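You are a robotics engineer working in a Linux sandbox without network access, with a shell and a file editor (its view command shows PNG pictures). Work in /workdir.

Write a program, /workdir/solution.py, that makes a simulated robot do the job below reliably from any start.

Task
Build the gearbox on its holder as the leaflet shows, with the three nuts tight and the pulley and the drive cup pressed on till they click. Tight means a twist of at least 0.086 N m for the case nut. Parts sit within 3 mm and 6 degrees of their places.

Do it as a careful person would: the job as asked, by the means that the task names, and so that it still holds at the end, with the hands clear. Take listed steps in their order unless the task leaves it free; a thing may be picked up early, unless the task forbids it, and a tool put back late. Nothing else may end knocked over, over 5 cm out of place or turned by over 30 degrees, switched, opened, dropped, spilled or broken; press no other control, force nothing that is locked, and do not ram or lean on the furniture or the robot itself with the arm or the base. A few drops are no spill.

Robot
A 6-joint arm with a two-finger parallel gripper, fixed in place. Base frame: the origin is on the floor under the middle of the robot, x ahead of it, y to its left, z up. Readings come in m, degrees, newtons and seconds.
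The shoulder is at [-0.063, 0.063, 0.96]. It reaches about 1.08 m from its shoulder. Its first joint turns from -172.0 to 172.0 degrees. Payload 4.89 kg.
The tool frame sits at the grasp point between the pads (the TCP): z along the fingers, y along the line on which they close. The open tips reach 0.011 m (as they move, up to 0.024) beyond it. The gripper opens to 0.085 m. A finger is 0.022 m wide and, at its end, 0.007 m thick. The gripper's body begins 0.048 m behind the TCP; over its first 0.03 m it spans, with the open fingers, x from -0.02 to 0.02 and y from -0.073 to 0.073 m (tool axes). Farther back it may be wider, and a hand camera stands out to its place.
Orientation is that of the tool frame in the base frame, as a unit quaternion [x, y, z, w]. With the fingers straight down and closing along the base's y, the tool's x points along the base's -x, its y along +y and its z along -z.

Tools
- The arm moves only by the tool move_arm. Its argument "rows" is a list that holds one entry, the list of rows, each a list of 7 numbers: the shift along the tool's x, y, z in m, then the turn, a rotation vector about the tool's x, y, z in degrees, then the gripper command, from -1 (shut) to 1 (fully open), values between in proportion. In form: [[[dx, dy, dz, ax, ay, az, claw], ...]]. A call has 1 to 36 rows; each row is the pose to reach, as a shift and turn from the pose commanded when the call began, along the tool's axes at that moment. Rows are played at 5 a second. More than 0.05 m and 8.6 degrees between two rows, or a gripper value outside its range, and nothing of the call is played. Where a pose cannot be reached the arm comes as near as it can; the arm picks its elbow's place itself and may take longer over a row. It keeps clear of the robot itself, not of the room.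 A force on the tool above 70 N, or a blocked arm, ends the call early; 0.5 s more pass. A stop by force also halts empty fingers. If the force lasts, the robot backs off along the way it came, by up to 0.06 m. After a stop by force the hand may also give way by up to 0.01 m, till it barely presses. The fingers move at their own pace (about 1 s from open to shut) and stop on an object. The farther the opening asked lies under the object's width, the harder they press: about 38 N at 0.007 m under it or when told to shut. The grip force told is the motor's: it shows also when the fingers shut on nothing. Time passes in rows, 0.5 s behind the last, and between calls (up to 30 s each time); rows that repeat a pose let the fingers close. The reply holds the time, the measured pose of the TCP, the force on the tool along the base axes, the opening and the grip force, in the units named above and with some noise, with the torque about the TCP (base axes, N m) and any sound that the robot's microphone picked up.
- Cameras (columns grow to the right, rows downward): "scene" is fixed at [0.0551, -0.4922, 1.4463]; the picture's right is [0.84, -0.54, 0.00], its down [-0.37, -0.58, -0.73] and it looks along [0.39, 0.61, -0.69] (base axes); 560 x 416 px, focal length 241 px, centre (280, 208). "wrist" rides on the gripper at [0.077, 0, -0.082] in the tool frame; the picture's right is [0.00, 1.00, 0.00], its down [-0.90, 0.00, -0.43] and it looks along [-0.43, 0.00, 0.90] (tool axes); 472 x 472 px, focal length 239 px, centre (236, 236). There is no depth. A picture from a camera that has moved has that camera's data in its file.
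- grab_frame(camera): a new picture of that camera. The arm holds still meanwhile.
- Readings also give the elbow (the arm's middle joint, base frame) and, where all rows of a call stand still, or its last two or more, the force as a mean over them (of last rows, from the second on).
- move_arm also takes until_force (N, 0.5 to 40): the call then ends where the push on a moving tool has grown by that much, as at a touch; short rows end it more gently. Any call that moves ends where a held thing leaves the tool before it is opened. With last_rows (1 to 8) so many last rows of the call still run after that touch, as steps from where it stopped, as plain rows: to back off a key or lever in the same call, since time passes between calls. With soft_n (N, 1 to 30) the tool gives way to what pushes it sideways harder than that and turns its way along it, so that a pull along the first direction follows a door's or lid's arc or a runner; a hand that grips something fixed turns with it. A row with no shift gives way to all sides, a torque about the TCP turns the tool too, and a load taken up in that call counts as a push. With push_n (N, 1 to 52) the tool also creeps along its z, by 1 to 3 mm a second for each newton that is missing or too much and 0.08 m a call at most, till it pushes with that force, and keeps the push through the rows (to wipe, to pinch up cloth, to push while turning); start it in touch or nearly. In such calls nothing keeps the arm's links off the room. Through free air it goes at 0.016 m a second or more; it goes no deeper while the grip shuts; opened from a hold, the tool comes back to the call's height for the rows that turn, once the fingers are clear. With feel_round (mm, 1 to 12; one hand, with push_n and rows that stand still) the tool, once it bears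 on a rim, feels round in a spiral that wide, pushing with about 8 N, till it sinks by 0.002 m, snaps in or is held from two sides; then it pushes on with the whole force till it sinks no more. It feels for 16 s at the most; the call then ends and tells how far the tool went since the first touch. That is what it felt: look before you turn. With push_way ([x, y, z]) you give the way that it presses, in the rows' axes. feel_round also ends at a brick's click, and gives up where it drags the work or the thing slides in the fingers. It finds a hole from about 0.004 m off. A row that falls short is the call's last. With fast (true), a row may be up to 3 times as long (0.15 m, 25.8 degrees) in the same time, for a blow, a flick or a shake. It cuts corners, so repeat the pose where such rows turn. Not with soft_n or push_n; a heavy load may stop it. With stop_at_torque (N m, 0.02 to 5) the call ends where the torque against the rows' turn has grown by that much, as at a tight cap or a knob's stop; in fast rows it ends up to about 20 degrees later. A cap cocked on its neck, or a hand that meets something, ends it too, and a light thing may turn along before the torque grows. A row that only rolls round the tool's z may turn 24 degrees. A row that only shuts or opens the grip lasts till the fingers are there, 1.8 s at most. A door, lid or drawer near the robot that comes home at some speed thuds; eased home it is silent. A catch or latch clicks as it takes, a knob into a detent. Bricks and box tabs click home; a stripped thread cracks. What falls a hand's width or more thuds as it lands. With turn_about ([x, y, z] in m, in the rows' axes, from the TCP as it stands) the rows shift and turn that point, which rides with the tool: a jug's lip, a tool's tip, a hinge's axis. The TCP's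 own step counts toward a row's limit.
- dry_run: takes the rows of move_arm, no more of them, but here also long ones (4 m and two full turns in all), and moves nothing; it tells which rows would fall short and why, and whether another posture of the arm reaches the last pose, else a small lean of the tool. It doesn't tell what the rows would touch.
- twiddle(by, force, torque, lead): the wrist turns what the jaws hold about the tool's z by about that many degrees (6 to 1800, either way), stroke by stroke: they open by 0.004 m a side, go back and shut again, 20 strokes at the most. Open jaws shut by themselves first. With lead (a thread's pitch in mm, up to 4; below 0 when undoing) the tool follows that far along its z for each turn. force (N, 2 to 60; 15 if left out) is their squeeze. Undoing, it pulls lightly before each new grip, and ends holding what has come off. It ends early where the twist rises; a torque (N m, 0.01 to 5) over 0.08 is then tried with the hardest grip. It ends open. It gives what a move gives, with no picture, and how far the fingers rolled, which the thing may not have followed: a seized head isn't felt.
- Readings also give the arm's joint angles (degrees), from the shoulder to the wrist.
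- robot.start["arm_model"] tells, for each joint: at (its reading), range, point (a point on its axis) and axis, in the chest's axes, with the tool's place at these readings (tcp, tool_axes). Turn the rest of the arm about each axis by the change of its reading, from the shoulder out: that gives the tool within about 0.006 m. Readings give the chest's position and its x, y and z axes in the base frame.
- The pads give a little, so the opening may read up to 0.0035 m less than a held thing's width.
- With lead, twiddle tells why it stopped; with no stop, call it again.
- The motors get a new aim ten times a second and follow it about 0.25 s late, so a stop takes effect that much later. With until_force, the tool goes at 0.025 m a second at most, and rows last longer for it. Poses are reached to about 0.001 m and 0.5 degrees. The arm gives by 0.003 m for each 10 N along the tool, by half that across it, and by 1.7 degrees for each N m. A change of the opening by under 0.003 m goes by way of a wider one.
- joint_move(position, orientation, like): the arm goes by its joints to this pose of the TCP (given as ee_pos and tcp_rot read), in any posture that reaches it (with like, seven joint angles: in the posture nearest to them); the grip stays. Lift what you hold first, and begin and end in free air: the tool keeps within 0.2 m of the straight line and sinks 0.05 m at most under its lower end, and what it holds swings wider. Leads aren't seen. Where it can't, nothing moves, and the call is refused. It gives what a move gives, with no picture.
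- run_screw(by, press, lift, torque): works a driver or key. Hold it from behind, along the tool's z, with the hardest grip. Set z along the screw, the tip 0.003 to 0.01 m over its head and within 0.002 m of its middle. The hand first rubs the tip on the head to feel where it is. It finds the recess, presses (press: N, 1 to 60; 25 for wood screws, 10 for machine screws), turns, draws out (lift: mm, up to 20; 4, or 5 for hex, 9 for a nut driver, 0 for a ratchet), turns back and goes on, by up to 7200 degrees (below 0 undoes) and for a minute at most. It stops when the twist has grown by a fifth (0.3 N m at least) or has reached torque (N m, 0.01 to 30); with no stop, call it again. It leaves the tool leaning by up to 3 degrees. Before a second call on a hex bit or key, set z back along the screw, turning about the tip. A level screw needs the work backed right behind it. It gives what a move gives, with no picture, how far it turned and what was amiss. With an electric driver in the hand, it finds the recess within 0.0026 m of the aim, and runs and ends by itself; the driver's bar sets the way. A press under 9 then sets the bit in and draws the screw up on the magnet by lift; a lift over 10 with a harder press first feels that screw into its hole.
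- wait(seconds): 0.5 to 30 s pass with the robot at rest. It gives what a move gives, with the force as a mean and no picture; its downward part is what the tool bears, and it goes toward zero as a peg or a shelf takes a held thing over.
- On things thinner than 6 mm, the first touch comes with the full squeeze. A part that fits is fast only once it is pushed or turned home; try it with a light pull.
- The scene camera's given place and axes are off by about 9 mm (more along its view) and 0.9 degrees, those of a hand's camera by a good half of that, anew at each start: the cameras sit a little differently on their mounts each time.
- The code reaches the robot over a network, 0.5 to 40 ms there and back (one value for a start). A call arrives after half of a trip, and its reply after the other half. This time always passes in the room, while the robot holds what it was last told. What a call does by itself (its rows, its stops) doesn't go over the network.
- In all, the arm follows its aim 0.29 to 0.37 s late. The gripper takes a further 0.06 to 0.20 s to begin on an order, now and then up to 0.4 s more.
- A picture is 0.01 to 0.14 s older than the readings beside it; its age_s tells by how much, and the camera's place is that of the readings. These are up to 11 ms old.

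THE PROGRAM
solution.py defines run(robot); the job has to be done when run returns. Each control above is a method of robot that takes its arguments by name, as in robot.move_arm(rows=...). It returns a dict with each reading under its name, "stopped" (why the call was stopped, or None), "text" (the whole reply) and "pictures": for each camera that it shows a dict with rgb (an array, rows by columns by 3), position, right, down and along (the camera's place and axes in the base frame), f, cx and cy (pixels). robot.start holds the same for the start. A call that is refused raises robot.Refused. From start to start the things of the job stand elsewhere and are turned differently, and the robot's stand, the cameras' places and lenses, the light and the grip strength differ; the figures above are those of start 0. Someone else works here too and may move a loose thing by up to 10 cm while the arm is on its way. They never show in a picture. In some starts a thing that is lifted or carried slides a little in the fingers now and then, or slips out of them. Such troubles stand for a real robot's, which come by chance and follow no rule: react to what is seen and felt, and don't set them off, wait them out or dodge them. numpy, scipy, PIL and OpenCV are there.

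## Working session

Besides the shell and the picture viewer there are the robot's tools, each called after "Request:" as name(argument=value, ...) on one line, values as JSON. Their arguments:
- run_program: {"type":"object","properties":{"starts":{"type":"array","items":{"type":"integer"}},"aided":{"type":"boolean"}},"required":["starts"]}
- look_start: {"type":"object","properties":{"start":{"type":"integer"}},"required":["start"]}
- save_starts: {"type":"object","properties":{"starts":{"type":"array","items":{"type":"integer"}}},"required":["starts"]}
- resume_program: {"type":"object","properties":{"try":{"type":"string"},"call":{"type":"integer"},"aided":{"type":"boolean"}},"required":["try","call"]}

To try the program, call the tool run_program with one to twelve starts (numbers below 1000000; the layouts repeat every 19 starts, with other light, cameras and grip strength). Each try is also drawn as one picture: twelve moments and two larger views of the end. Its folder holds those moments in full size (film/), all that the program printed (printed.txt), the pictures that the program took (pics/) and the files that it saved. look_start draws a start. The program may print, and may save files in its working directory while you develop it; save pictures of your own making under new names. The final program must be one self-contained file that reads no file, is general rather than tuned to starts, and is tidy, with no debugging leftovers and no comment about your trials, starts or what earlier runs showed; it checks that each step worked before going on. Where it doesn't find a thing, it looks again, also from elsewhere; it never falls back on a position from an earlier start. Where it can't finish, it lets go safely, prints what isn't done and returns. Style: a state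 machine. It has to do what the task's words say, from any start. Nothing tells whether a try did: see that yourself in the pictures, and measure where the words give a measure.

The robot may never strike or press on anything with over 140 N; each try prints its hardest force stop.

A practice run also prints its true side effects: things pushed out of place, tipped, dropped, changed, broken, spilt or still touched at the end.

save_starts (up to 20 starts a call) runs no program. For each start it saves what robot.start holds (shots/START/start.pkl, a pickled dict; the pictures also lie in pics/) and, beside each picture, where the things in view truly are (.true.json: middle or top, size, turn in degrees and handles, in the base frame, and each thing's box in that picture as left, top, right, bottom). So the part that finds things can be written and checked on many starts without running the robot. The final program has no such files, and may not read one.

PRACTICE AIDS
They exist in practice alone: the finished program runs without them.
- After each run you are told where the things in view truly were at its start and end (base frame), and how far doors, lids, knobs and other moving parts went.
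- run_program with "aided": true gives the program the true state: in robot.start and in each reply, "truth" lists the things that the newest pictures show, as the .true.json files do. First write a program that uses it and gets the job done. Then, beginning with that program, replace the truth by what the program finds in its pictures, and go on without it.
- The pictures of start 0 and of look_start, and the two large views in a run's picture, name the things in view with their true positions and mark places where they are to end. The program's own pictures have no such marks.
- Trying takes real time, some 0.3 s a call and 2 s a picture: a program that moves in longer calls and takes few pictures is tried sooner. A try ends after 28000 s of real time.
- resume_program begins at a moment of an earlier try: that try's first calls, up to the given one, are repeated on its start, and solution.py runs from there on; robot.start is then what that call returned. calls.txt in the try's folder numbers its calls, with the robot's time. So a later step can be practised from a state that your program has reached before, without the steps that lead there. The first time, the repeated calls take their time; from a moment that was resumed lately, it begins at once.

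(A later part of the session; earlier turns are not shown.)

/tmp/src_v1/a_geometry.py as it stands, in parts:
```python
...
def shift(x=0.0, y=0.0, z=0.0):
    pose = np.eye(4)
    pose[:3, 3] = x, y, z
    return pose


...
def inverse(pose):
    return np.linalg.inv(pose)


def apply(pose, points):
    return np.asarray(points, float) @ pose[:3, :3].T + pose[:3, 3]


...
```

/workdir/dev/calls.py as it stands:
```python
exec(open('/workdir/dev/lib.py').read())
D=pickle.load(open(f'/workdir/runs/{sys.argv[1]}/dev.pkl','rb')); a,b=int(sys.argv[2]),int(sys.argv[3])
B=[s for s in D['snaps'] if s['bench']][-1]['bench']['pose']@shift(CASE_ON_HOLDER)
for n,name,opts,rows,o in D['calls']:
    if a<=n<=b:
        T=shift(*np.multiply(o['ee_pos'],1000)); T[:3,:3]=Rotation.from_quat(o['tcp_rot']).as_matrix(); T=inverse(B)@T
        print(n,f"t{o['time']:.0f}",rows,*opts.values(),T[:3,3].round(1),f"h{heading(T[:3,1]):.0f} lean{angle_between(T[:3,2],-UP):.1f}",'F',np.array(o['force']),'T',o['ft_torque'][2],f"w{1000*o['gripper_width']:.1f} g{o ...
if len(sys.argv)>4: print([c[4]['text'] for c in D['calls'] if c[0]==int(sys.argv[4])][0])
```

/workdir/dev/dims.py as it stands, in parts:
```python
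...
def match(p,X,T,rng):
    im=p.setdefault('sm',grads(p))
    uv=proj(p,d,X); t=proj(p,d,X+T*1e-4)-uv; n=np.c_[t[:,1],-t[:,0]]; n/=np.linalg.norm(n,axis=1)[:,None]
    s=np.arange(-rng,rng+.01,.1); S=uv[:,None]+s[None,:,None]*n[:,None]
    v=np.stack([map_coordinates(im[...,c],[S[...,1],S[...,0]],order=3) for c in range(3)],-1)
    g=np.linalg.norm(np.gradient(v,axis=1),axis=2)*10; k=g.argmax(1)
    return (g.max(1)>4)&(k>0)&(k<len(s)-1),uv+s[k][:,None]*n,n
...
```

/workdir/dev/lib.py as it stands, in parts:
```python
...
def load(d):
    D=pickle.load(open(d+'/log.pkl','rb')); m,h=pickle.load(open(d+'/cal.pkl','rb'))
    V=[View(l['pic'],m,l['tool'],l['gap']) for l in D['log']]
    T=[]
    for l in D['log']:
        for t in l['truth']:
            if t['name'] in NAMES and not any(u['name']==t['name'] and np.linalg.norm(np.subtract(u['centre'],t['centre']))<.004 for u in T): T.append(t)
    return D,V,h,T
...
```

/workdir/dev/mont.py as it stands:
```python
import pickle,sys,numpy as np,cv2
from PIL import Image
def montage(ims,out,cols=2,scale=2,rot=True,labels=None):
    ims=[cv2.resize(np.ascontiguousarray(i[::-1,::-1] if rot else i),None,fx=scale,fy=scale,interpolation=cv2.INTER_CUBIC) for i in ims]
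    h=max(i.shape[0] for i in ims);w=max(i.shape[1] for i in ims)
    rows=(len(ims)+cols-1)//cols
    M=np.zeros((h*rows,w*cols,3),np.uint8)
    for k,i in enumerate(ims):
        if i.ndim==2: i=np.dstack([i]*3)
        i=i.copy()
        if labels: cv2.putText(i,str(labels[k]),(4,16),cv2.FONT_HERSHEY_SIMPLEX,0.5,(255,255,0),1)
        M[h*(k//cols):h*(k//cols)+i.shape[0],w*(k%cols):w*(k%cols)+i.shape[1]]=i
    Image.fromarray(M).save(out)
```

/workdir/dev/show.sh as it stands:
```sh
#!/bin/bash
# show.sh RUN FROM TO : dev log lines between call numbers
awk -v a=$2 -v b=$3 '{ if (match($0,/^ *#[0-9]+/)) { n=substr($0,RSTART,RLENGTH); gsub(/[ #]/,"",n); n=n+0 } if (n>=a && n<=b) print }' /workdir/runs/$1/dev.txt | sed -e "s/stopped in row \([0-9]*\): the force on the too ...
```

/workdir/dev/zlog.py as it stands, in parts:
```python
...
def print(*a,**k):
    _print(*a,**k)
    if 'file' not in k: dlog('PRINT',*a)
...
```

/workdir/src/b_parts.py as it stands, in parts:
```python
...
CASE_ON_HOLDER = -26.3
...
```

```bash
cd /workdir; grep "PICK\|PRINT" runs/018_start7/dev.txt | tail -16 | cut -c1-140 | head -12; n=$(grep -m1 "PICK large bearing" runs/018_start13/dev.txt | sed 's/#\([0-9]*\).*/\1/'); dev/show.sh 018_start13 $n $((n+62)) 150 | head -28; python dev/calls.py 018_start7 480 505 | cut -c1-130 | head -24
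```

```text
#445 t=875 PICK case nut at 18.2, -20.4 mm tries 0 [case nut [-114.1 -160.9   -2.5] lean 0 285/0/14.0 aside False]
PRINT tighten: the nut does not get tight
#514 t=1128 PICK case nut at 18.2, -20.4 mm tries 1 [case nut [-210.2  -71.4   -0.5] lean 0 300/0/14.0 aside False]
PRINT insert: the case nut does not go in
#557 t=1252 PICK case nut at 18.2, -20.4 mm tries 3 [case nut [-224.   -61.7   -0.5] lean 0 300/0/14.0 aside False]
PRINT insert: the case nut does not go in
#600 t=1349 PICK case nut at 18.2, -20.4 mm tries 5 [case nut [-221.8  -57.9   -0.5] lean 0 300/0/14.0 aside False]
PRINT insert: the case nut does not go in
#650 t=1452 PICK case nut at 18.2, -20.4 mm tries 7 [case nut [-223.   -65.9   -0.5] lean 0 300/0/14.0 aside False]
PRINT insert: the case nut does not go in
#695 t=1551 PICK case nut at 18.2, -20.4 mm tries 9 [case nut [-216.7  -63.2   -0.5] lean 0 300/0/14.0 aside False]
PRINT insert: the case nut does not go in
    #131 {uf: 4} tcp [33.1  0.3 36.6] F [-0.5  0.4  0.4] Tz -0.01 w 0.0 TOUCH r9 
    felt 0.0
#131 t=277 PICK large bearing at 0, 0 mm tries 0 [large bearing [-156.4  159.6   -4.7] lean 0 30/10/14.0 aside True]
    refit moved [-0. -0. -0.] like 1.01 lean 0.0 err [0.4 0.5 0.4] tilt 0
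    refit moved [ 0.   0.1 -0. ] like 1.05 lean 0.0 err [0.4 0.6 0.4] tilt 0
    gripped w 24.0
#144 t=298 SET_ASIDE large bearing at 0, 0 mm tries 0
    held [ 5.6  0.1 27.5] axis [-17.1   0.  -98.5] w 24.0 err [-0.1  0.2 -0.4] tilt 0
    #148 {uf: 3} tcp [  5.9 141.   19.9] F [0.8 0.1 0.2] Tz 0.02 w 24.0 TOUCH r10 
#151 t=312 PICK large bearing at 0, 0 mm tries 1 [large bearing [-20.1 140.2  -4.6] lean 0 15/0/14.0 aside False]
    refit moved [-0.3 -0.3 -0. ] like 1.20 lean 0.1 err [ 0.  -0.1  0.4] tilt 0
    refit moved [0.1 0.1 0. ] like 1.17 lean 0.1 err [0.1 0.  0.4] tilt 0
    gripped w 24.0
#166 t=334 INSERT large bearing at 0, 0 mm tries 1
    held [ 0.4  0.1 25.6] axis [   0.2    0.  -100. ] w 24.0 err [-0.6  0.4  0.5] tilt 0
    #173 {uf: 5} tcp [-0.8  0.1 34.3] F [-0.9 -0.1 -0.1] Tz -0.03 w 24.0 TOUCH r6 
    #174 {'push_n': 10, 'feel_round': 2.5} tcp [-0.6 -0.8 33.8] F [ 5.9 -1.4  7.4] Tz -0.11 w 24.0 None 
    held [ 0.4  0.1 25.6] axis [   0.2    0.  -100. ] w 24.0 err [-0.4 -0.2  0.5] tilt 1
    #185 {uf: 5} tcp [-0.4 -0.1 34.2] F [ 0.3  1.4 -1.1] Tz 0.03 w 24.0 TOUCH r7 
    #186 {'push_n': 10, 'feel_round': 2.5} tcp [ 0.3 -0.5 33.8] F [0.4 0.8 1.9] Tz 0.03 w 24.0 stopped in row 3: it sank and bears again, or is held f
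PRINT insert: the large bearing does not go in
#187 t=384 SET_ASIDE large bearing at 0, 0 mm tries 2
    held [ 0.3  0.1 25.6] axis [   0.2    0.1 -100. ] w 24.0 err [-0.4  0.7 -0.1] tilt 0
    #191 {uf: 3} tcp [  6.8 140.2  17.7] F [ 0.5 -0.4  0.1] Tz 0.05 w 24.0 TOUCH r11 
480 t993 30 0.3 [ 18.  -20.8  66.1] h180 lean0.5 F [ 0.4  0.  -1.3] T -0.01 w15.4 g21.1 
481 t1002 30 0.3 [ 18.1 -21.   65.3] h180 lean0.3 F [ 0.8  0.1 -0.2] T 0.01 w15.4 g20.6 
482 t1012 30 0.3 [ 17.8 -21.2  65.9] h180 lean0.0 F [ 0.8  1.7 -0.8] T 0.1 w15.4 g20.2 
483 t1016 10 0.3 [ 17.8 -20.9  65.6] h180 lean0.0 F [0.7 0.7 0.1] T 0.1 w15.4 g21.0 
484 t1020 10 0.3 [ 17.8 -21.3  65.7] h180 lean0.1 F [0.7 0.5 0. ] T 0.09 w15.4 g20.4 
485 t1024 10 0.3 [ 17.7 -21.1  66.2] h180 lean0.2 F [ 0.9  1.2 -0.2] T 0.08 w15.4 g20.6 
486 t1027 10 0.3 [ 17.9 -20.9  66.2] h180 lean0.3 F [0.5 1.  0.6] T 0.05 w15.4 g20.4 
487 t1031 10 0.3 [ 17.8 -21.4  66.1] h180 lean0.1 F [ 0.6  0.  -0.3] T 0.06 w15.4 g20.6 
488 t1035 10 0.3 [ 17.9 -21.8  65.8] h180 lean0.3 F [ 1.3  2.7 -0.4] T 0.03 w15.4 g21.0 
489 t1039 10 0.3 [ 18.  -20.7  66.1] h180 lean0.1 F [ 0.4  0.6 -0.6] T 0.07 w15.4 g20.8 
490 t1043 10 0.3 [ 18.1 -20.5  66.2] h180 lean0.1 F [-0.2  0.1 -0.9] T 0.08 w15.4 g21.1 
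491 t1046 10 0.3 [ 18.  -20.6  66.1] h180 lean0.1 F [0.4 0.4 0. ] T 0.06 w15.4 g19.9 
492 t1050 10 0.3 [ 17.9 -21.8  66. ] h180 lean0.1 F [0.9 1.2 0.8] T 0.07 w15.4 g20.7 
493 t1054 10 0.3 [ 17.9 -21.1  65.9] h180 lean0.1 F [ 0.5  1.1 -0.6] T 0.05 w15.4 g20.6 
494 t1058 10 0.3 [ 17.9 -20.9  65.8] h180 lean0.1 F [0.4 0.6 0.8] T 0.05 w15.4 g20.6 
495 t1061 10 0.3 [ 17.9 -21.6  66.1] h180 lean0.0 F [ 0.8 -0.3 -0.6] T 0.06 w15.4 g20.5 
496 t1065 10 0.3 [ 17.9 -20.9  65.3] h180 lean0.0 F [0.  0.1 0.4] T 0.06 w15.4 g20.5 
497 t1069 10 0.3 [ 17.9 -20.8  65.8] h180 lean0.1 F [-0.1  0.7 -0.3] T 0.05 w15.4 g20.4 
498 t1079 30 0.3 [ 17.8 -21.1  65.6] h180 lean0.2 F [ 0.5 -0.3  0.4] T 0.02 w15.4 g20.5 
499 t1088 30 0.3 [ 17.9 -20.6  65.7] h180 lean0.1 F [ 0.4 -0.2 -0.3] T 0.02 w15.4 g20.8 
500 t1098 30 0.3 [ 18.  -21.   65.8] h180 lean0.3 F [1.1 0.2 0.3] T 0.04 w15.4 g20.6 
501 t1108 30 0.3 [ 18.  -21.6  65.4] h180 lean0.0 F [0.7 0.7 1. ] T 0.09 w15.4 g20.9 
502 t1112 10 0.3 [ 17.9 -21.6  65.8] h180 lean0.1 F [ 0.6  1.4 -0.3] T 0.1 w15.4 g21.1 
503 t1113 2 [ 17.9 -21.6  65.8] h180 lean0.1 F [ 0.8 -0.8 -0.1] T -0.01 w21.0 g0.1 
```

View /workdir/runs/018_start7/film.png

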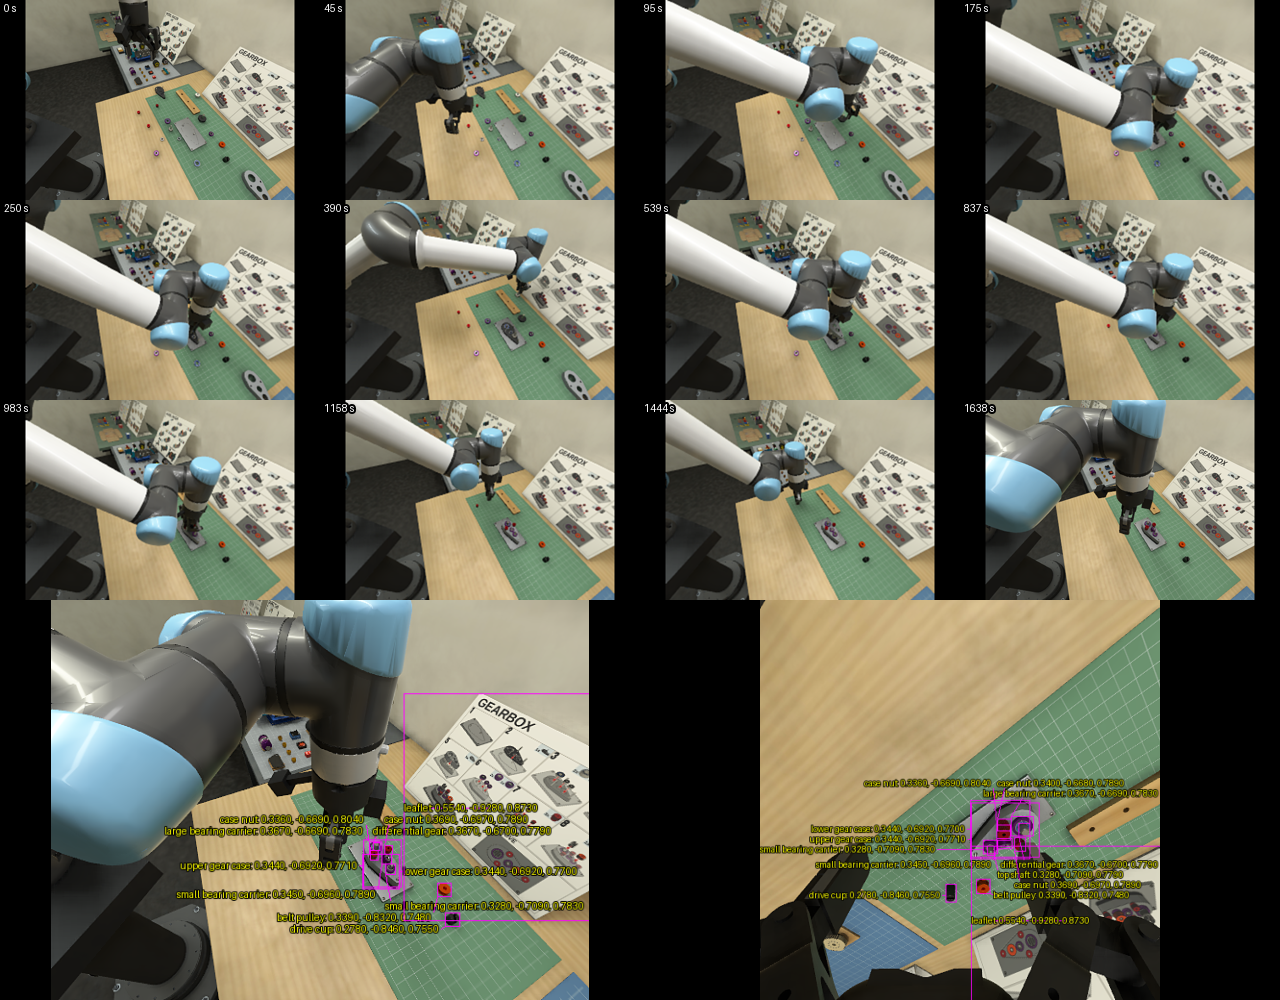

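```bash
cd /workdir; cat > dev/moved.py <<'EOF'
exec(open('/workdir/dev/lib.py').read())
D=pickle.load(open(f'/workdir/runs/{sys.argv[1]}/dev.pkl','rb')); B=inverse([s for s in D['snaps'] if s['bench']][-1]['bench']['pose']@shift(CASE_ON_HOLDER)); last=None
for p in D['pics']:
    now=[(tuple(apply(B,np.multiply(t['centre'],1000)).round()),t['tilt']) for t in p['truth'] if t['name']==sys.argv[2]]
    if now and (last is None or any(min(np.linalg.norm(np.subtract(a[0],b[0])) for b in last)>1.8 for a in now)): print(p['n'],p['state'],[(np.array(a),b) for a,b in now]); last=(last or [])+now
EOF
python dev/moved.py 018_start7 'small bearing carrier' | tail -4; grep "TIGHTEN" runs/018_start7/dev.txt; grep -A3 "^#.*CHECK small carrier at 33" runs/018_start7/dev.txt | cut -c1-100
```

```text
339 pick [(array([75., 85., -2.]), 0), (array([56.,  1., 33.]), 0)]
356 insert [(array([34.,  1., 56.]), 0), (array([56.,  1., 33.]), 0)]
376 pick [(array([32., -0., 33.]), 0), (array([56.,  0., 33.]), 0)]
690 set_aside [(array([34.,  3., 39.]), 38), (array([56.,  1., 33.]), 0)]
#424 t=756 TIGHTEN case nut at 18.2, 20.4 mm tries 0
#469 t=910 TIGHTEN case nut at 18.2, -20.4 mm tries 0
#369 t=664 CHECK small carrier at 33, 0 mm tries 0
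    #373 {'until_force': 4} tcp [34.3  0.6 63.5] F [0.3 0.5 0. ] Tz -0.02 w 12.3 stopped in row 8: t
    felt 0.8
#373 t=671 CHOOSE large carrier at 0, 0 mm tries 0
```

```bash
cd /workdir; python dev/calls.py 018_start13 172 180 174 | grep -v "^joint\|^elbow\|^chest\|^tcp\|^time\|^gr\|^f" | cut -c1-250; python - <<'EOF'
import pickle,glob,collections,re
C=collections.Counter()
for d in glob.glob('/workdir/runs/01[78]_*'):
    for c in pickle.load(open(d+'/dev.pkl','rb'))['calls']:
        for l in c[4]['text'].split('\n'):
            if not re.match(r'(time|ee_pos|tcp_rot|force|mean force|ft_torque|gripper_width|grasp_force|joint|elbow|chest)',l): C[re.sub(r'-?[\d.]+','#',l)]+=1
for k,v in C.most_common(): print(v,k[:260])
EOF
```

```text
172 t344 1 [-0.6  0.2 38.2] h-90 lean0.1 F [0.  1.2 0.2] T 0.03 w24.0 g40.3 
173 t346 8 5 [-0.8  0.1 34.3] h-90 lean0.1 F [-0.9 -0.1 -0.1] T -0.03 w24.0 g41.5 stopped in row 6: the force on the tool changed by as much a
174 t363 3 10 2.5 [-0.6 -0.8 33.8] h-91 lean0.3 F [ 5.9 -1.4  7.4] T -0.11 w24.0 g40.9 
175 t365 9 [-0.7 -2.4 42.6] h-91 lean0.9 F [ 0.1 -0.5  0.1] T -0.02 w24.0 g41.1 
177 t367 7 [-1.3 -2.4 35.5] h-91 lean0.7 F [ 1.  -1.4  4. ] T -0.04 w24.0 g41.0 
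178 t368 1 [-1.3 -0.9 35.2] h-91 lean0.8 F [-0.4  0.4 -0.1] T -0.03 w24.0 g40.8 
179 t369 1 [-0.6 -0.  37.5] h-91 lean0.8 F [ 0.  -0.5 -0.2] T 0.0 w24.0 g40.8 
180 t370 1 [-0.3 -0.3 39.2] h-91 lean0.8 F [0.1 0.6 0.4] T 0.03 w24.0 g40.7 
ee_pos: [0.6822, 0.3868, 0.7839]
mean force: [-0.17, -0.46, 7.38]
the tool went since the first touch: [-0.0009, -0.0002, 0.0]
378 stopped in row #: the force on the tool changed by as much as was asked; the commanded pose now lies on the row's line, as far along as the tool got
114 the tool went since the first touch: [#, #, #]
59 stopped in row #: the torque grew by the amount asked; the commanded pose is now the measured one
24 stopped in row #: it sank and bears again, or is held from two sides; the commanded pose is now the measured one
14 heard: snap
6 stopped in row #: the held thing left the tool; the commanded pose is now the measured one
3 out of reach, approached as far as the arm can: row # (row #: joint # at its end (# is at the shoulder); short by # m and # degrees)
```

```bash
cd /workdir; ls; wc -l src/*.py dev/*; cat src/a_geometry.py src/b_parts.py
```

```text
dev
pics
runs
shots
solution.py
src
start0
   228 src/a_geometry.py
   126 src/b_parts.py
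   196 src/c_vision.py
   129 src/d_bench.py
   129 src/e_arm.py
   221 src/f_room.py
   254 src/g_hand.py
   289 src/h_job.py
    34 dev/base.py
    87 dev/cal0.py
     8 dev/calls.py
    34 dev/collect.py
     1 dev/d0.npy
     1 dev/d1.npy
    50 dev/dims.py
     5 dev/geo.py
    28 dev/lib.py
    11 dev/main1.py
    15 dev/main2.py
    28 dev/main3.py
    47 dev/main4.py
    15 dev/mk.py
     1 dev/model0.py
    13 dev/mont.py
     5 dev/moved.py
    63 dev/proto.py
    20 dev/settle.py
     3 dev/show.sh
    19 dev/t_bench.py
    13 dev/t_bias.py
    12 dev/t_bias2.py
    12 dev/t_cal.py
    11 dev/t_find.py
    26 dev/t_fit.py
    16 dev/t_layout.py
    26 dev/t_plan.py
     9 dev/t_rim.py
   105 dev/zlog.py
  2290 total
"""Builds the gearbox on its holder, in the order of the leaflet.

Lengths are in mm and angles in degrees, except where the robot is called.
A pose is a 4 x 4 matrix. A part's own frame has its origin in the middle of
its foot and z along its axis; for the two cases the origin lies under the
large bearing, with x toward the narrow end.
"""
from dataclasses import dataclass
from enum import Enum, auto
from functools import cached_property, lru_cache

import cv2
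import numpy as np
from scipy import ndimage
from scipy.spatial.transform import Rotation

# ---------------------------------------------------------------- geometry

UP = np.array([0.0, 0.0, 1.0])


def unit(v):
    return v / np.maximum(np.linalg.norm(v, axis=-1, keepdims=True), 1e-9)


def shift(x=0.0, y=0.0, z=0.0):
    pose = np.eye(4)
    pose[:3, 3] = x, y, z
    return pose


def turn(x=0.0, y=0.0, z=0.0):
    """The pose turned by a rotation vector."""
    pose = np.eye(4)
    pose[:3, :3] = Rotation.from_rotvec([x, y, z], degrees=True).as_matrix()
    return pose


def inverse(pose):
    return np.linalg.inv(pose)


def apply(pose, points):
    return np.asarray(points, float) @ pose[:3, :3].T + pose[:3, 3]


def rotation_vector(pose):
    return Rotation.from_matrix(pose[:3, :3]).as_rotvec(degrees=True)


def angle_between(a, b):
    return float(np.degrees(np.arccos(np.clip(unit(a) @ unit(b), -1, 1))))


def heading(v):
    return float(np.degrees(np.arctan2(v[1], v[0])))


def wrap(angle):
    return (angle + 180) % 360 - 180


def distance_across(a, b):
    """Horizontal distance between two points."""
    return float(np.hypot(a[0] - b[0], a[1] - b[1]))


def tilt_toward(axis):
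    """The smallest turn that takes the vertical to this axis."""
    pivot = np.cross(UP, axis)
    if np.linalg.norm(pivot) < 1e-6:
        pivot = np.array([1.0, 0.0, 0.0])
    return turn(*(unit(pivot) * angle_between(UP, axis)))


def circle(radius, x=0.0, y=0.0):
    sides = int(np.clip(5 * radius, 12, 48))
    angles = np.arange(sides) * 2 * np.pi / sides
    return np.c_[np.cos(angles), np.sin(angles)] * radius / np.cos(np.pi / sides) + [x, y]


def rectangle(x0, x1, y0, y1):
    x0, x1, y0, y1 = *sorted((x0, x1)), *sorted((y0, y1))
    return np.array([[x0, y0], [x1, y0], [x1, y1], [x0, y1]], float)


def mirrored(half):
    """A closed outline from its half at y > 0."""
    half = np.array(half, float)
    return np.vstack([half, half[::-1] * [1, -1]])


def trace(outline, z, step=1.5):
    """Points along a closed outline at height z, and its direction at each."""
    points, tangents = [], []
    for a, b in zip(outline, np.roll(outline, -1, axis=0)):
        count = max(1, round(np.linalg.norm(b - a) / step))
        for share in (np.arange(count) + 0.5) / count:
            points.append([*(a + share * (b - a)), z])
            tangents.append([*unit(b - a), 0.0])
    return np.array(points), np.array(tangents)


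class Prism:
    """A convex, anticlockwise outline drawn out from z0 to z1."""

    def __init__(self, outline, z0, z1):
        self.outline, self.z0, self.z1 = outline, z0, z1
        self.corners = np.array([[x, y, z] for x, y in outline for z in (z0, z1)])
        sides = unit(np.roll(outline, -1, axis=0) - outline)
        walls = np.c_[sides[:, 1], -sides[:, 0], np.zeros(len(sides))]
        self.normals = np.vstack([walls, UP, -UP])
        self.offsets = np.r_[(walls[:, :2] * outline).sum(1), z1, -z0][:, None]

    def distance(self, points):
        """How far outside each point lies, at the least; below 0 inside."""
        return (self.normals @ points.reshape(-1, 3).T - self.offsets).max(0).reshape(points.shape[:-1])

    def hides(self, points, eye, margin):
        """Whether the prism, grown by margin, lies between each point and the eye."""
        flat = points.reshape(-1, 3)
        rate = self.normals @ (eye - flat).T + 1e-9
        reached = (self.offsets + margin - self.normals @ flat.T) / rate
        enters = np.where(rate < 0, reached, 0.0).max(0)
        leaves = np.where(rate > 0, reached, 1.0).min(0)
        return (enters < leaves).reshape(points.shape[:-1])

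    def contour(self, eye):
        """Points on the upright edges that bound the prism as seen from the eye."""
        facing = self.normals[:-2] @ eye > self.offsets[:-2, 0]
        corners = self.outline[facing != np.roll(facing, 1)]
        heights = np.arange(self.z0 + 0.75, self.z1 - 0.5, 1.5)
        return np.array([[x, y, z] for x, y in corners for z in heights]).reshape(-1, 3)


class Shape:
    """A body made of prisms, with outlines (rims of holes, seals) on its faces."""

    def __init__(self, prisms, marks=()):
        self.prisms = prisms
        self.outlines = [(p.outline, z) for p in prisms for z in (p.z0, p.z1)] + list(marks)
        self.corners = np.vstack([p.corners for p in prisms])
        self.low, self.high = self.corners.min(0), self.corners.max(0)
        self.middle = (self.low + self.high) / 2
        self.radius = float(np.linalg.norm(self.corners - self.middle, axis=1).max())

    @cached_property
    def traced(self):
        parts = [trace(outline, z) for outline, z in self.outlines]
        return np.vstack([p for p, _ in parts]), np.vstack([t for _, t in parts])

    @cached_property
    def skin(self):
        """Points spread over the walls."""
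        step = max(3.0, self.radius / 30)
        return np.vstack([trace(p.outline, z, step)[0] for p in self.prisms
                          for z in np.linspace(p.z0, p.z1, 2 + int((p.z1 - p.z0) / step))] + [self.corners])

    def distance(self, points):
        return np.min([p.distance(points) for p in self.prisms], axis=0)

    def hides(self, points, eye, margin=0.0):
        return np.any([p.hides(points, eye, margin) for p in self.prisms], axis=0)

    def edges(self, eye):
        """The edge points that the eye sees, and the edges' directions."""
        upright = np.vstack([p.contour(eye) for p in self.prisms])
        points = np.vstack([self.traced[0], upright])
        tangents = np.vstack([self.traced[1], np.tile(UP, (len(upright), 1))])
        seen = ~self.hides(points, eye, -0.1)
        return points[seen], tangents[seen]


@dataclass(eq=False)
class Solid:
    """A shape at a pose."""
    shape: Shape
    pose: np.ndarray

    @property
    def middle(self):
        return apply(self.pose, self.shape.middle)

    def gap_to(self, other, far=30.0):
        """The room between the two, counted up to far; below 0 where they overlap."""
        gap = far
        if np.linalg.norm(self.middle - other.middle) < self.shape.radius + other.shape.radius + far:
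            there = inverse(self.pose) @ other.pose
            for shape, points in ((self.shape, apply(there, other.shape.skin)),
                                  (other.shape, apply(inverse(there), self.shape.corners))):
                points = points[np.all((points > shape.low - far) & (points < shape.high + far), axis=1)]
                gap = min(gap, shape.distance(points).min(initial=far))
        return float(gap)


def turned_shape(tiers, rings=()):
    """A round body from (radius, z0, z1) tiers and (radius, z) rings on its faces."""
    return Shape([Prism(circle(r), z0, z1) for r, z0, z1 in tiers], [(circle(r), z) for r, z in rings])


def box(x0, x1, y0, y1, z0, z1):
    return Prism(rectangle(x0, x1, y0, y1), z0, z1)


def tip_depth(gap):
    """How far the fingertips reach beyond the TCP at this opening."""
    return float(np.sqrt(57.5 ** 2 - (gap / 2 - 5.7) ** 2) - 33.3)


@lru_cache(maxsize=None)
def gripper_shape(gap):
    """The gripper in the tool frame, at an opening in whole mm."""
    tip, inner = tip_depth(gap), gap / 2
    prisms = [box(-20, 20, -73, 73, -115, tip - 64)]
    for side in (-1, 1):
        prisms += [box(-11, 11, side * inner, side * (inner + 7), tip - 40, tip),
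                   box(-8, 8, side * inner, side * (inner + 13), tip - 40, tip - 6),
                   box(-15, 15, side * inner, side * (inner + 22), tip - 50, tip - 40),
                   box(-20, 20, side * inner, side * (inner + 36), tip - 64, tip - 50)]
    return Shape(prisms)


@lru_cache(maxsize=None)
def hand_shape(gap):
    """The gripper with the wrist and the camera."""
    return Shape(gripper_shape(gap).prisms + [Prism(circle(43), -290, -108), box(68, 110, -24, 24, -130, -92),
                                              box(-60, -30, -22, 22, -138, -94)])


# ---------------------------------------------------------------- the kit

BEARING_SEATS = (0.0, 33.0, 56.0)
STUDS = ((18.2, 20.4), (18.2, -20.4), (82.0, 0.0))
DOWELS = ((-16.3, -9.0), (42.7, 12.0))
CASE_OUTLINE = mirrored([(88.0, 1.6), (86.6, 4.4), (84.0, 6.0), (60.0, 15.0), (20.0, 26.4), (17.4, 26.7),
                         (-4.8, 23.8), (-13.5, 20.2), (-20.2, 13.5), (-23.8, 4.8)])
SCRIBED_OUTLINE = mirrored([(89.8, 2.0), (88.0, 5.4), (84.8, 7.6), (60.3, 16.5), (20.4, 28.1), (17.3, 28.4),
                            (-5.0, 25.4), (-14.3, 21.4), (-21.4, 14.3), (-25.3, 5.0)])
CASE_ON_HOLDER = -26.3

# The bench, as (x0, x1, y0, y1) from the middle of the holder's top; y points to the leaflet.
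HOLDER_AREA = (-74, 74, -41, 41)
GREEN_MAT = (-300, 300, -110, 200)
BLUE_MAT = (320, 940, -110, 200)
RACK_AREA = (-265, -75, 78, 122)
TABLE = (-386, 1100, -400, 400)
USUAL_HOLDER_TOP = 750.0
HOLDER_HEIGHT = 8.0
HOLDER_OUTLINE = rectangle(*HOLDER_AREA)


@dataclass(eq=False)
class Kind:
    name: str
    colour: str
    shape: Shape
    width: float            # between the pads
    grip_z: float           # height of the fingertips over its foot
    leans: tuple = (0,)     # the tilts of its axis at which it can rest
    grip_x: float = 0.0
    is_round: bool = True

    @property
    def radius(self):
        """Half its width, seen from above."""
        return float(self.shape.high[1])


def gear_shape(radius, shaft, height):
    return turned_shape([(shaft, 0, 6.5), (radius, 6.5, 16.5), (shaft, 16.5, height - 1),
                         (shaft - 0.9, height - 1, height)])


def carrier_shape(bore, body, flange):
    return turned_shape([(body, 0, 5.5), (flange, 5.5, 12)], [(flange - 3.6, 12), *both_faces((bore,), 12)])


def both_faces(radii, height):
    return [(r, z) for r in radii for z in (0, height)]


LOWER_CASE = Kind('lower case', 'grey', Shape(
    [Prism(CASE_OUTLINE, 0, 10)] + [Prism(circle(2, x, y), 10, 41) for x, y in STUDS],
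    [(circle(r, x), 10) for r, x in zip((12.9, 8.9, 8.9), BEARING_SEATS)]
    + [(circle(3.6, x, y), 10) for x, y in DOWELS]), 53.5, 2.0, grip_x=18.2, is_round=False)
UPPER_CASE = Kind('upper case', 'grey', Shape(
    [Prism(CASE_OUTLINE, 0, 22)],
    [(circle(r, x), 22) for r, x in zip((12.3, 8.3, 8.3), BEARING_SEATS)]
    + [(circle(2.4, x, y), 22) for x, y in STUDS]), 53.5, 6.0, grip_x=18.2, is_round=False)
LARGE_BEARING = Kind('large bearing', 'grey', turned_shape([(12, 0, 6.7)], both_faces((10.5, 7.4, 6.1), 6.7)),
                     24, 2.8, (0, 90))
SMALL_BEARING = Kind('small bearing', 'grey', turned_shape([(8, 0, 6.7)], both_faces((4.2,), 6.7)), 16, 2.8, (0, 90))
DIFFERENTIAL = Kind('differential gear', 'grey', gear_shape(19.4, 5, 45), 10, 19, (0, 29, 90, 115))
IDLER = Kind('idler gear', 'grey', gear_shape(13.2, 3.5, 31), 7, 18.5, (0, 37, 90, 122))
TOP_SHAFT = Kind('top shaft', 'grey', gear_shape(9.4, 3.5, 45), 7, 19, (0, 50, 95))
LARGE_CARRIER = Kind('large carrier', 'purple', carrier_shape(6.1, 11.5, 14.1), 28.4, 6.5, (0, 90, 180))
SMALL_CARRIER = Kind('small carrier', 'purple', carrier_shape(4.4, 7.6, 10.1), 20.4, 6.5, (0, 90, 180))
NUT = Kind('case nut', 'red', turned_shape([(5.7, 0, 6), (7.8, 6, 15)], both_faces((2.3,), 15)), 15.6, 7.5, (0, 90, 180))
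PULLEY = Kind('belt pulley', 'red', turned_shape(
    [(12, 0, 1), (10.5, 1, 11.8), (12, 11.8, 12.8)], both_faces((4,), 12.8)), 24, 2.5, (0, 90))
DRIVE_CUP = Kind('drive cup', 'grey', turned_shape([(8.7, 0, 26)], [(5.5, 0)]), 17.5, 13.0, (0, 90, 180))
KINDS = (LOWER_CASE, UPPER_CASE, LARGE_BEARING, SMALL_BEARING, DIFFERENTIAL, IDLER, TOP_SHAFT,
         LARGE_CARRIER, SMALL_CARRIER, NUT, PULLEY, DRIVE_CUP)


class Part(Solid):
    """A part where it was seen last, and how well the pictures bore it out."""

    def __init__(self, kind, pose, likeness=1.0):
        super().__init__(kind.shape, pose)
        self.kind, self.likeness = kind, likeness

    @property
    def lean(self):
        return angle_between(self.pose[:3, 2], UP)


@dataclass(eq=False)
class Step:
    """One part to be fitted. Places are given in the lower case's frame."""
    kind: Kind
    place: tuple            # of its foot
    entry: float            # how far over its place it first meets a close fit
    slack: float            # how far over its place it may stop and still have gone in
    straddle: float = 0.0   # opening at which the fingertips reach its top past the shafts
    closing: float = 90.0   # heading of the line on which the fingers close

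    def __str__(self):
        return f'{self.kind.name} at {self.place[0]:g}, {self.place[1]:g} mm'

    @property
    def top(self):
        """Where the fingertips can feel the fitted part's top."""
        if self.kind.is_round:
            return np.add(self.place, self.kind.shape.high * UP)
        return np.add(self.place, [45, 0, self.kind.shape.prisms[0].z1])


def nut_step(x, y):
    """The fingers keep to both sides of the line to the nearest tall shaft."""
    shaft = min((0.0, 56.0), key=lambda u: abs(u - x))
    return Step(NUT, (x, y, 32), 9, 6, closing=heading((shaft - x, -y)) + 90)


STEPS = [Step(LOWER_CASE, (0, 0, 0), 9, 2.5, 14),
         Step(SMALL_BEARING, (56, 0, 6), 4, 2.2), Step(SMALL_BEARING, (33, 0, 6), 4, 2.2),
         Step(LARGE_BEARING, (0, 0, 6), 4, 2.2),
         Step(TOP_SHAFT, (56, 0, 6.3), 7, 3), Step(IDLER, (33, 0, 6.3), 7, 3), Step(DIFFERENTIAL, (0, 0, 6.3), 7, 3),
         Step(UPPER_CASE, (0, 0, 10), 32, 2.5, 14),
         Step(SMALL_CARRIER, (56, 0, 26.5), 25.5, 2.7, 13), Step(SMALL_CARRIER, (33, 0, 26.5), 11.5, 2.7, 13),
         Step(LARGE_CARRIER, (0, 0, 26.5), 25.5, 2.7, 16),
         *(nut_step(x, y) for x, y in STUDS),
         Step(DRIVE_CUP, (0, 0, 39.5), 13, 7), Step(PULLEY, (56, 0, 39.5), 13, 7, 14)]
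PRESSED_ON = (DRIVE_CUP, PULLEY)
```

```bash
cd /workdir; cat src/c_vision.py
```

```text
# ---------------------------------------------------------------- pictures

def sample(image, pixels, smooth=cv2.INTER_LINEAR):
    """The image's values at an array of (column, row) places."""
    flat = np.ascontiguousarray(pixels, np.float32).reshape(-1, 2)
    padded = np.vstack([flat, np.zeros((-len(flat) % 512, 2), np.float32)]).reshape(-1, 512, 2)
    values = cv2.remap(image, padded, None, smooth, borderMode=cv2.BORDER_REPLICATE)
    return values.reshape(-1, *image.shape[2:])[:len(flat)].reshape(*pixels.shape[:-1], *image.shape[2:])


class View:
    """A picture with its camera's pose. The hand camera's is reckoned from the TCP, through the mount."""

    def __init__(self, picture, mount=np.eye(4), tool=None, gap=85):
        self.rgb = np.asarray(picture['rgb'], np.float32)
        self.focal = picture['f']
        self.centre = np.array([picture['cx'], picture['cy']]) - 0.5
        axes = np.stack([picture['right'], picture['down'], picture['along']], axis=1)
        self.nominal = shift(*(np.multiply(picture['position'], 1000) if tool is None else tool[:3, 3]))
        self.nominal[:3, :3] = Rotation.from_matrix(axes).as_matrix()
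        self.tool, self.hand = tool, gripper_shape(round(gap))
        self.remount(mount)

    @cached_property
    def slopes(self):
        smooth = cv2.GaussianBlur(self.rgb, (0, 0), 0.6)
        level = 40 + cv2.GaussianBlur(self.rgb.mean(2), (0, 0), 4)[..., None]
        return [cv2.Sobel(smooth, -1, dx, 1 - dx, ksize=3, scale=1 / 8) / level for dx in (1, 0)]

    @cached_property
    def ridges(self):
        """Above 0 on thin bright lines, below 0 on thin dark ones."""
        red = np.log(cv2.GaussianBlur(self.rgb[..., 0], (0, 0), 0.7) + 8)
        return red - cv2.GaussianBlur(red, (0, 0), 3)

    @cached_property
    def tint(self):
        """Red and blue against green, which neither shade nor exposure changes much."""
        logs = np.log(cv2.GaussianBlur(self.rgb, (0, 0), 0.7) + 8)
        return logs[..., (0, 2)] - logs[..., 1:2]

    @cached_property
    def lightness(self):
        return np.log(cv2.GaussianBlur(self.rgb, (0, 0), 0.7) + 8).mean(2)

    @cached_property
    def rays(self):
        """For each pixel, its ray in the camera's axes."""
        pixels = np.dstack(np.meshgrid(*map(np.arange, self.rgb.shape[1::-1])))
        return np.dstack([(pixels - self.centre) / self.focal, np.ones(pixels.shape[:2])]).astype(np.float32)

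    @cached_property
    def open_sight(self):
        """The pixels that the hand leaves free."""
        free = self.shows(apply(self.camera, 250 * self.rays[::4, ::4]), 2).astype(np.uint8)
        return cv2.erode(cv2.resize(free, self.rgb.shape[1::-1], interpolation=cv2.INTER_NEAREST), np.ones((5, 5))) > 0

    def silhouette(self, shape, pose):
        mask = np.zeros(self.lightness.shape, np.uint8)
        for prism in shape.prisms:
            pixels = self.project(apply(pose, prism.corners)).clip(-1e5, 1e5)
            cv2.fillConvexPoly(mask, cv2.convexHull(np.round(8 * pixels).astype(np.int32)), 1, shift=3)
        return mask

    def clear_of(self, solids):
        """The pixels that neither the hand nor these solids take up."""
        taken = sum((self.silhouette(s.shape, s.pose) for s in solids), np.zeros(self.lightness.shape, np.uint8))
        return self.open_sight & (cv2.dilate(taken, np.ones((5, 5))) == 0)

    def remount(self, mount):
        self.camera = self.nominal @ mount
        self.eye = self.camera[:3, 3]

    def project(self, points):
        local = (points - self.eye) @ self.camera[:3, :3]
        return local[..., :2] / np.maximum(local[..., 2:], 1.0) * self.focal + self.centre

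    def shows(self, points, margin=1.0):
        """Whether each point is in the picture and not behind the hand."""
        pixels = self.project(points)
        inside = np.all((pixels > 3) & (pixels < np.array(self.rgb.shape[1::-1]) - 4), axis=-1)
        inside &= (points - self.eye) @ self.camera[:3, 2] > 20
        if self.tool is not None:
            back = inverse(self.tool)
            inside &= ~self.hand.hides(apply(back, points), apply(back, self.eye), margin)
        return inside

    def strokes(self, points, tangents):
        """Pixels of edge points, and the pixel steps for a third of a gear tooth along the edges."""
        pixels = self.project(points)
        return pixels, self.project(points + 0.78 * tangents) - pixels

    def edge_strength(self, pixels, strokes, smooth=cv2.INTER_LINEAR):
        """Colour slope across and along such edges, evened out over one tooth."""
        gx, gy = (sum(sample(slope, pixels + k * strokes, smooth) for k in (-1, 0, 1)) / 3 for slope in self.slopes)
        tx, ty = np.split(unit(strokes), 2, axis=-1)
        return np.linalg.norm(gx * ty - gy * tx, axis=-1), np.linalg.norm(gx * tx + gy * ty, axis=-1)

    def support(self, pixels, strokes):
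        """From 0 to 1: how clearly the picture has such an edge at each place."""
        across, along = self.edge_strength(pixels, strokes)
        return np.maximum(across - along, 0) / (across + 0.06)

    def visible_edges(self, shape, pose, others=()):
        points, tangents = shape.edges(apply(inverse(pose), self.eye))
        points, tangents = apply(pose, points), tangents @ pose[:3, :3].T
        seen = self.shows(points)
        for other in others:
            back = inverse(other.pose)
            seen &= ~other.shape.hides(apply(back, points), apply(back, self.eye), -0.2)
        return points[seen], tangents[seen]


def across_strokes(strokes):
    return unit(strokes)[..., ::-1] * [1, -1]


def peak_offsets(profiles, steps):
    """Place and height of each profile's highest peak, nearer ones preferred."""
    peaks = np.zeros(profiles.shape, bool)
    peaks[:, 1:-1] = (profiles[:, 1:-1] >= profiles[:, :-2]) & (profiles[:, 1:-1] > profiles[:, 2:])
    best = np.argmax(profiles * peaks * np.exp(-0.7 * (steps / steps[-1]) ** 2), axis=1).clip(1, len(steps) - 2)
    rows = np.arange(len(profiles))
    before, at, after = (profiles[rows, best + k] for k in (-1, 0, 1))
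    finer = 0.5 * (before - after) / np.minimum(before - 2 * at + after, -1e-9)
    return steps[best] + finer.clip(-1, 1) * (steps[1] - steps[0]), at * peaks[rows, best]


def robust_step(rows, offsets, weights, stiffness, moved, reach):
    """Solves rows @ step = offsets, heedless of outliers, with springs that draw moved + step to zero."""
    step = np.zeros(len(moved))
    for width in (reach, reach / 2, max(reach / 4, 0.5), max(reach / 6, 0.5)):
        weighted = rows.T * weights / (1 + ((rows @ step - offsets) / width) ** 2)
        step = np.linalg.solve(weighted @ rows + stiffness, weighted @ offsets - stiffness @ moved)
    return step


def edge_score(shape, pose, views, others=()):
    """Mean support that the pictures give to the shape's edges at this pose."""
    supports = [view.support(*view.strokes(*edges)) for view in views
                for edges in [view.visible_edges(shape, pose, others)] if len(edges[0])]
    return float(np.concatenate(supports).mean()) if sum(map(len, supports)) > 15 else 0.0


def search_shifts(shape, pose, views, shifts, others=()):
    """The best of the poses that these shifts give, and its score."""
    total, count = np.zeros(len(shifts)), 0
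    for view in views:
        points, tangents = view.visible_edges(shape, pose, others)
        every = max(1, len(points) // 120)
        points, tangents = points[::every], tangents[::every]
        if len(points):
            strokes = view.strokes(points, tangents)[1]
            total += view.support(view.project(points + shifts[:, None]), strokes).sum(1)
            count += len(points)
    best = int(total.argmax())
    return shift(*shifts[best]) @ pose, total[best] / max(count, 15)


def level_shifts(reach, step):
    line = np.arange(-np.floor(reach / step), np.floor(reach / step) + 1) * step
    return np.array([[x, y, 0.0] for x in line for y in line if np.hypot(x, y) <= reach])


def fit_pose(shape, pose, views, spread, others=(), axes=np.eye(3), reaches=(2.5, 2.0, 1.5, 1.5)):
    """Draws the shape's edges onto those in the pictures.

    spread gives how far the given pose may be off: three shifts and three
    turns about the shape's middle, along the given axes.
    """
    stiffness = np.diag(1 / np.square(np.r_[spread[:3], np.radians(spread[3:])]))
    moved = np.zeros(6)
    for reach in reaches:
        steps = np.arange(-reach, reach + 0.01, 0.25)
        middle = apply(pose, shape.middle)
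        rows, offsets, weights = [np.zeros((0, 6))], [np.zeros(0)], [np.zeros(0)]
        for view in views:
            points, tangents = view.visible_edges(shape, pose, others)
            if len(points) == 0:
                continue
            pixels, strokes = view.strokes(points, tangents)
            normals = across_strokes(strokes)
            across, along = view.edge_strength(pixels[:, None] + steps[:, None] * normals[:, None],
                                               strokes[:, None], cv2.INTER_CUBIC)
            offset, height = peak_offsets(across, steps)
            rates = np.stack([((view.project(points + 0.1 * a) - pixels) * normals).sum(1) / 0.1 for a in axes.T], 1)
            rows.append(np.c_[rates, np.cross((points - middle) @ axes, rates)])
            offsets.append(offset)
            weights.append(np.maximum(height - along.mean(1), 0) / (height + 0.05))
        rows, offsets, weights = np.vstack(rows), np.concatenate(offsets), np.concatenate(weights)
        step = robust_step(rows, offsets, weights, stiffness, moved, reach)
        moved += step
        pose = shift(*(middle + axes @ step[:3])) @ turn(*np.degrees(axes @ step[3:])) @ shift(*-middle) @ pose
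    return pose
```

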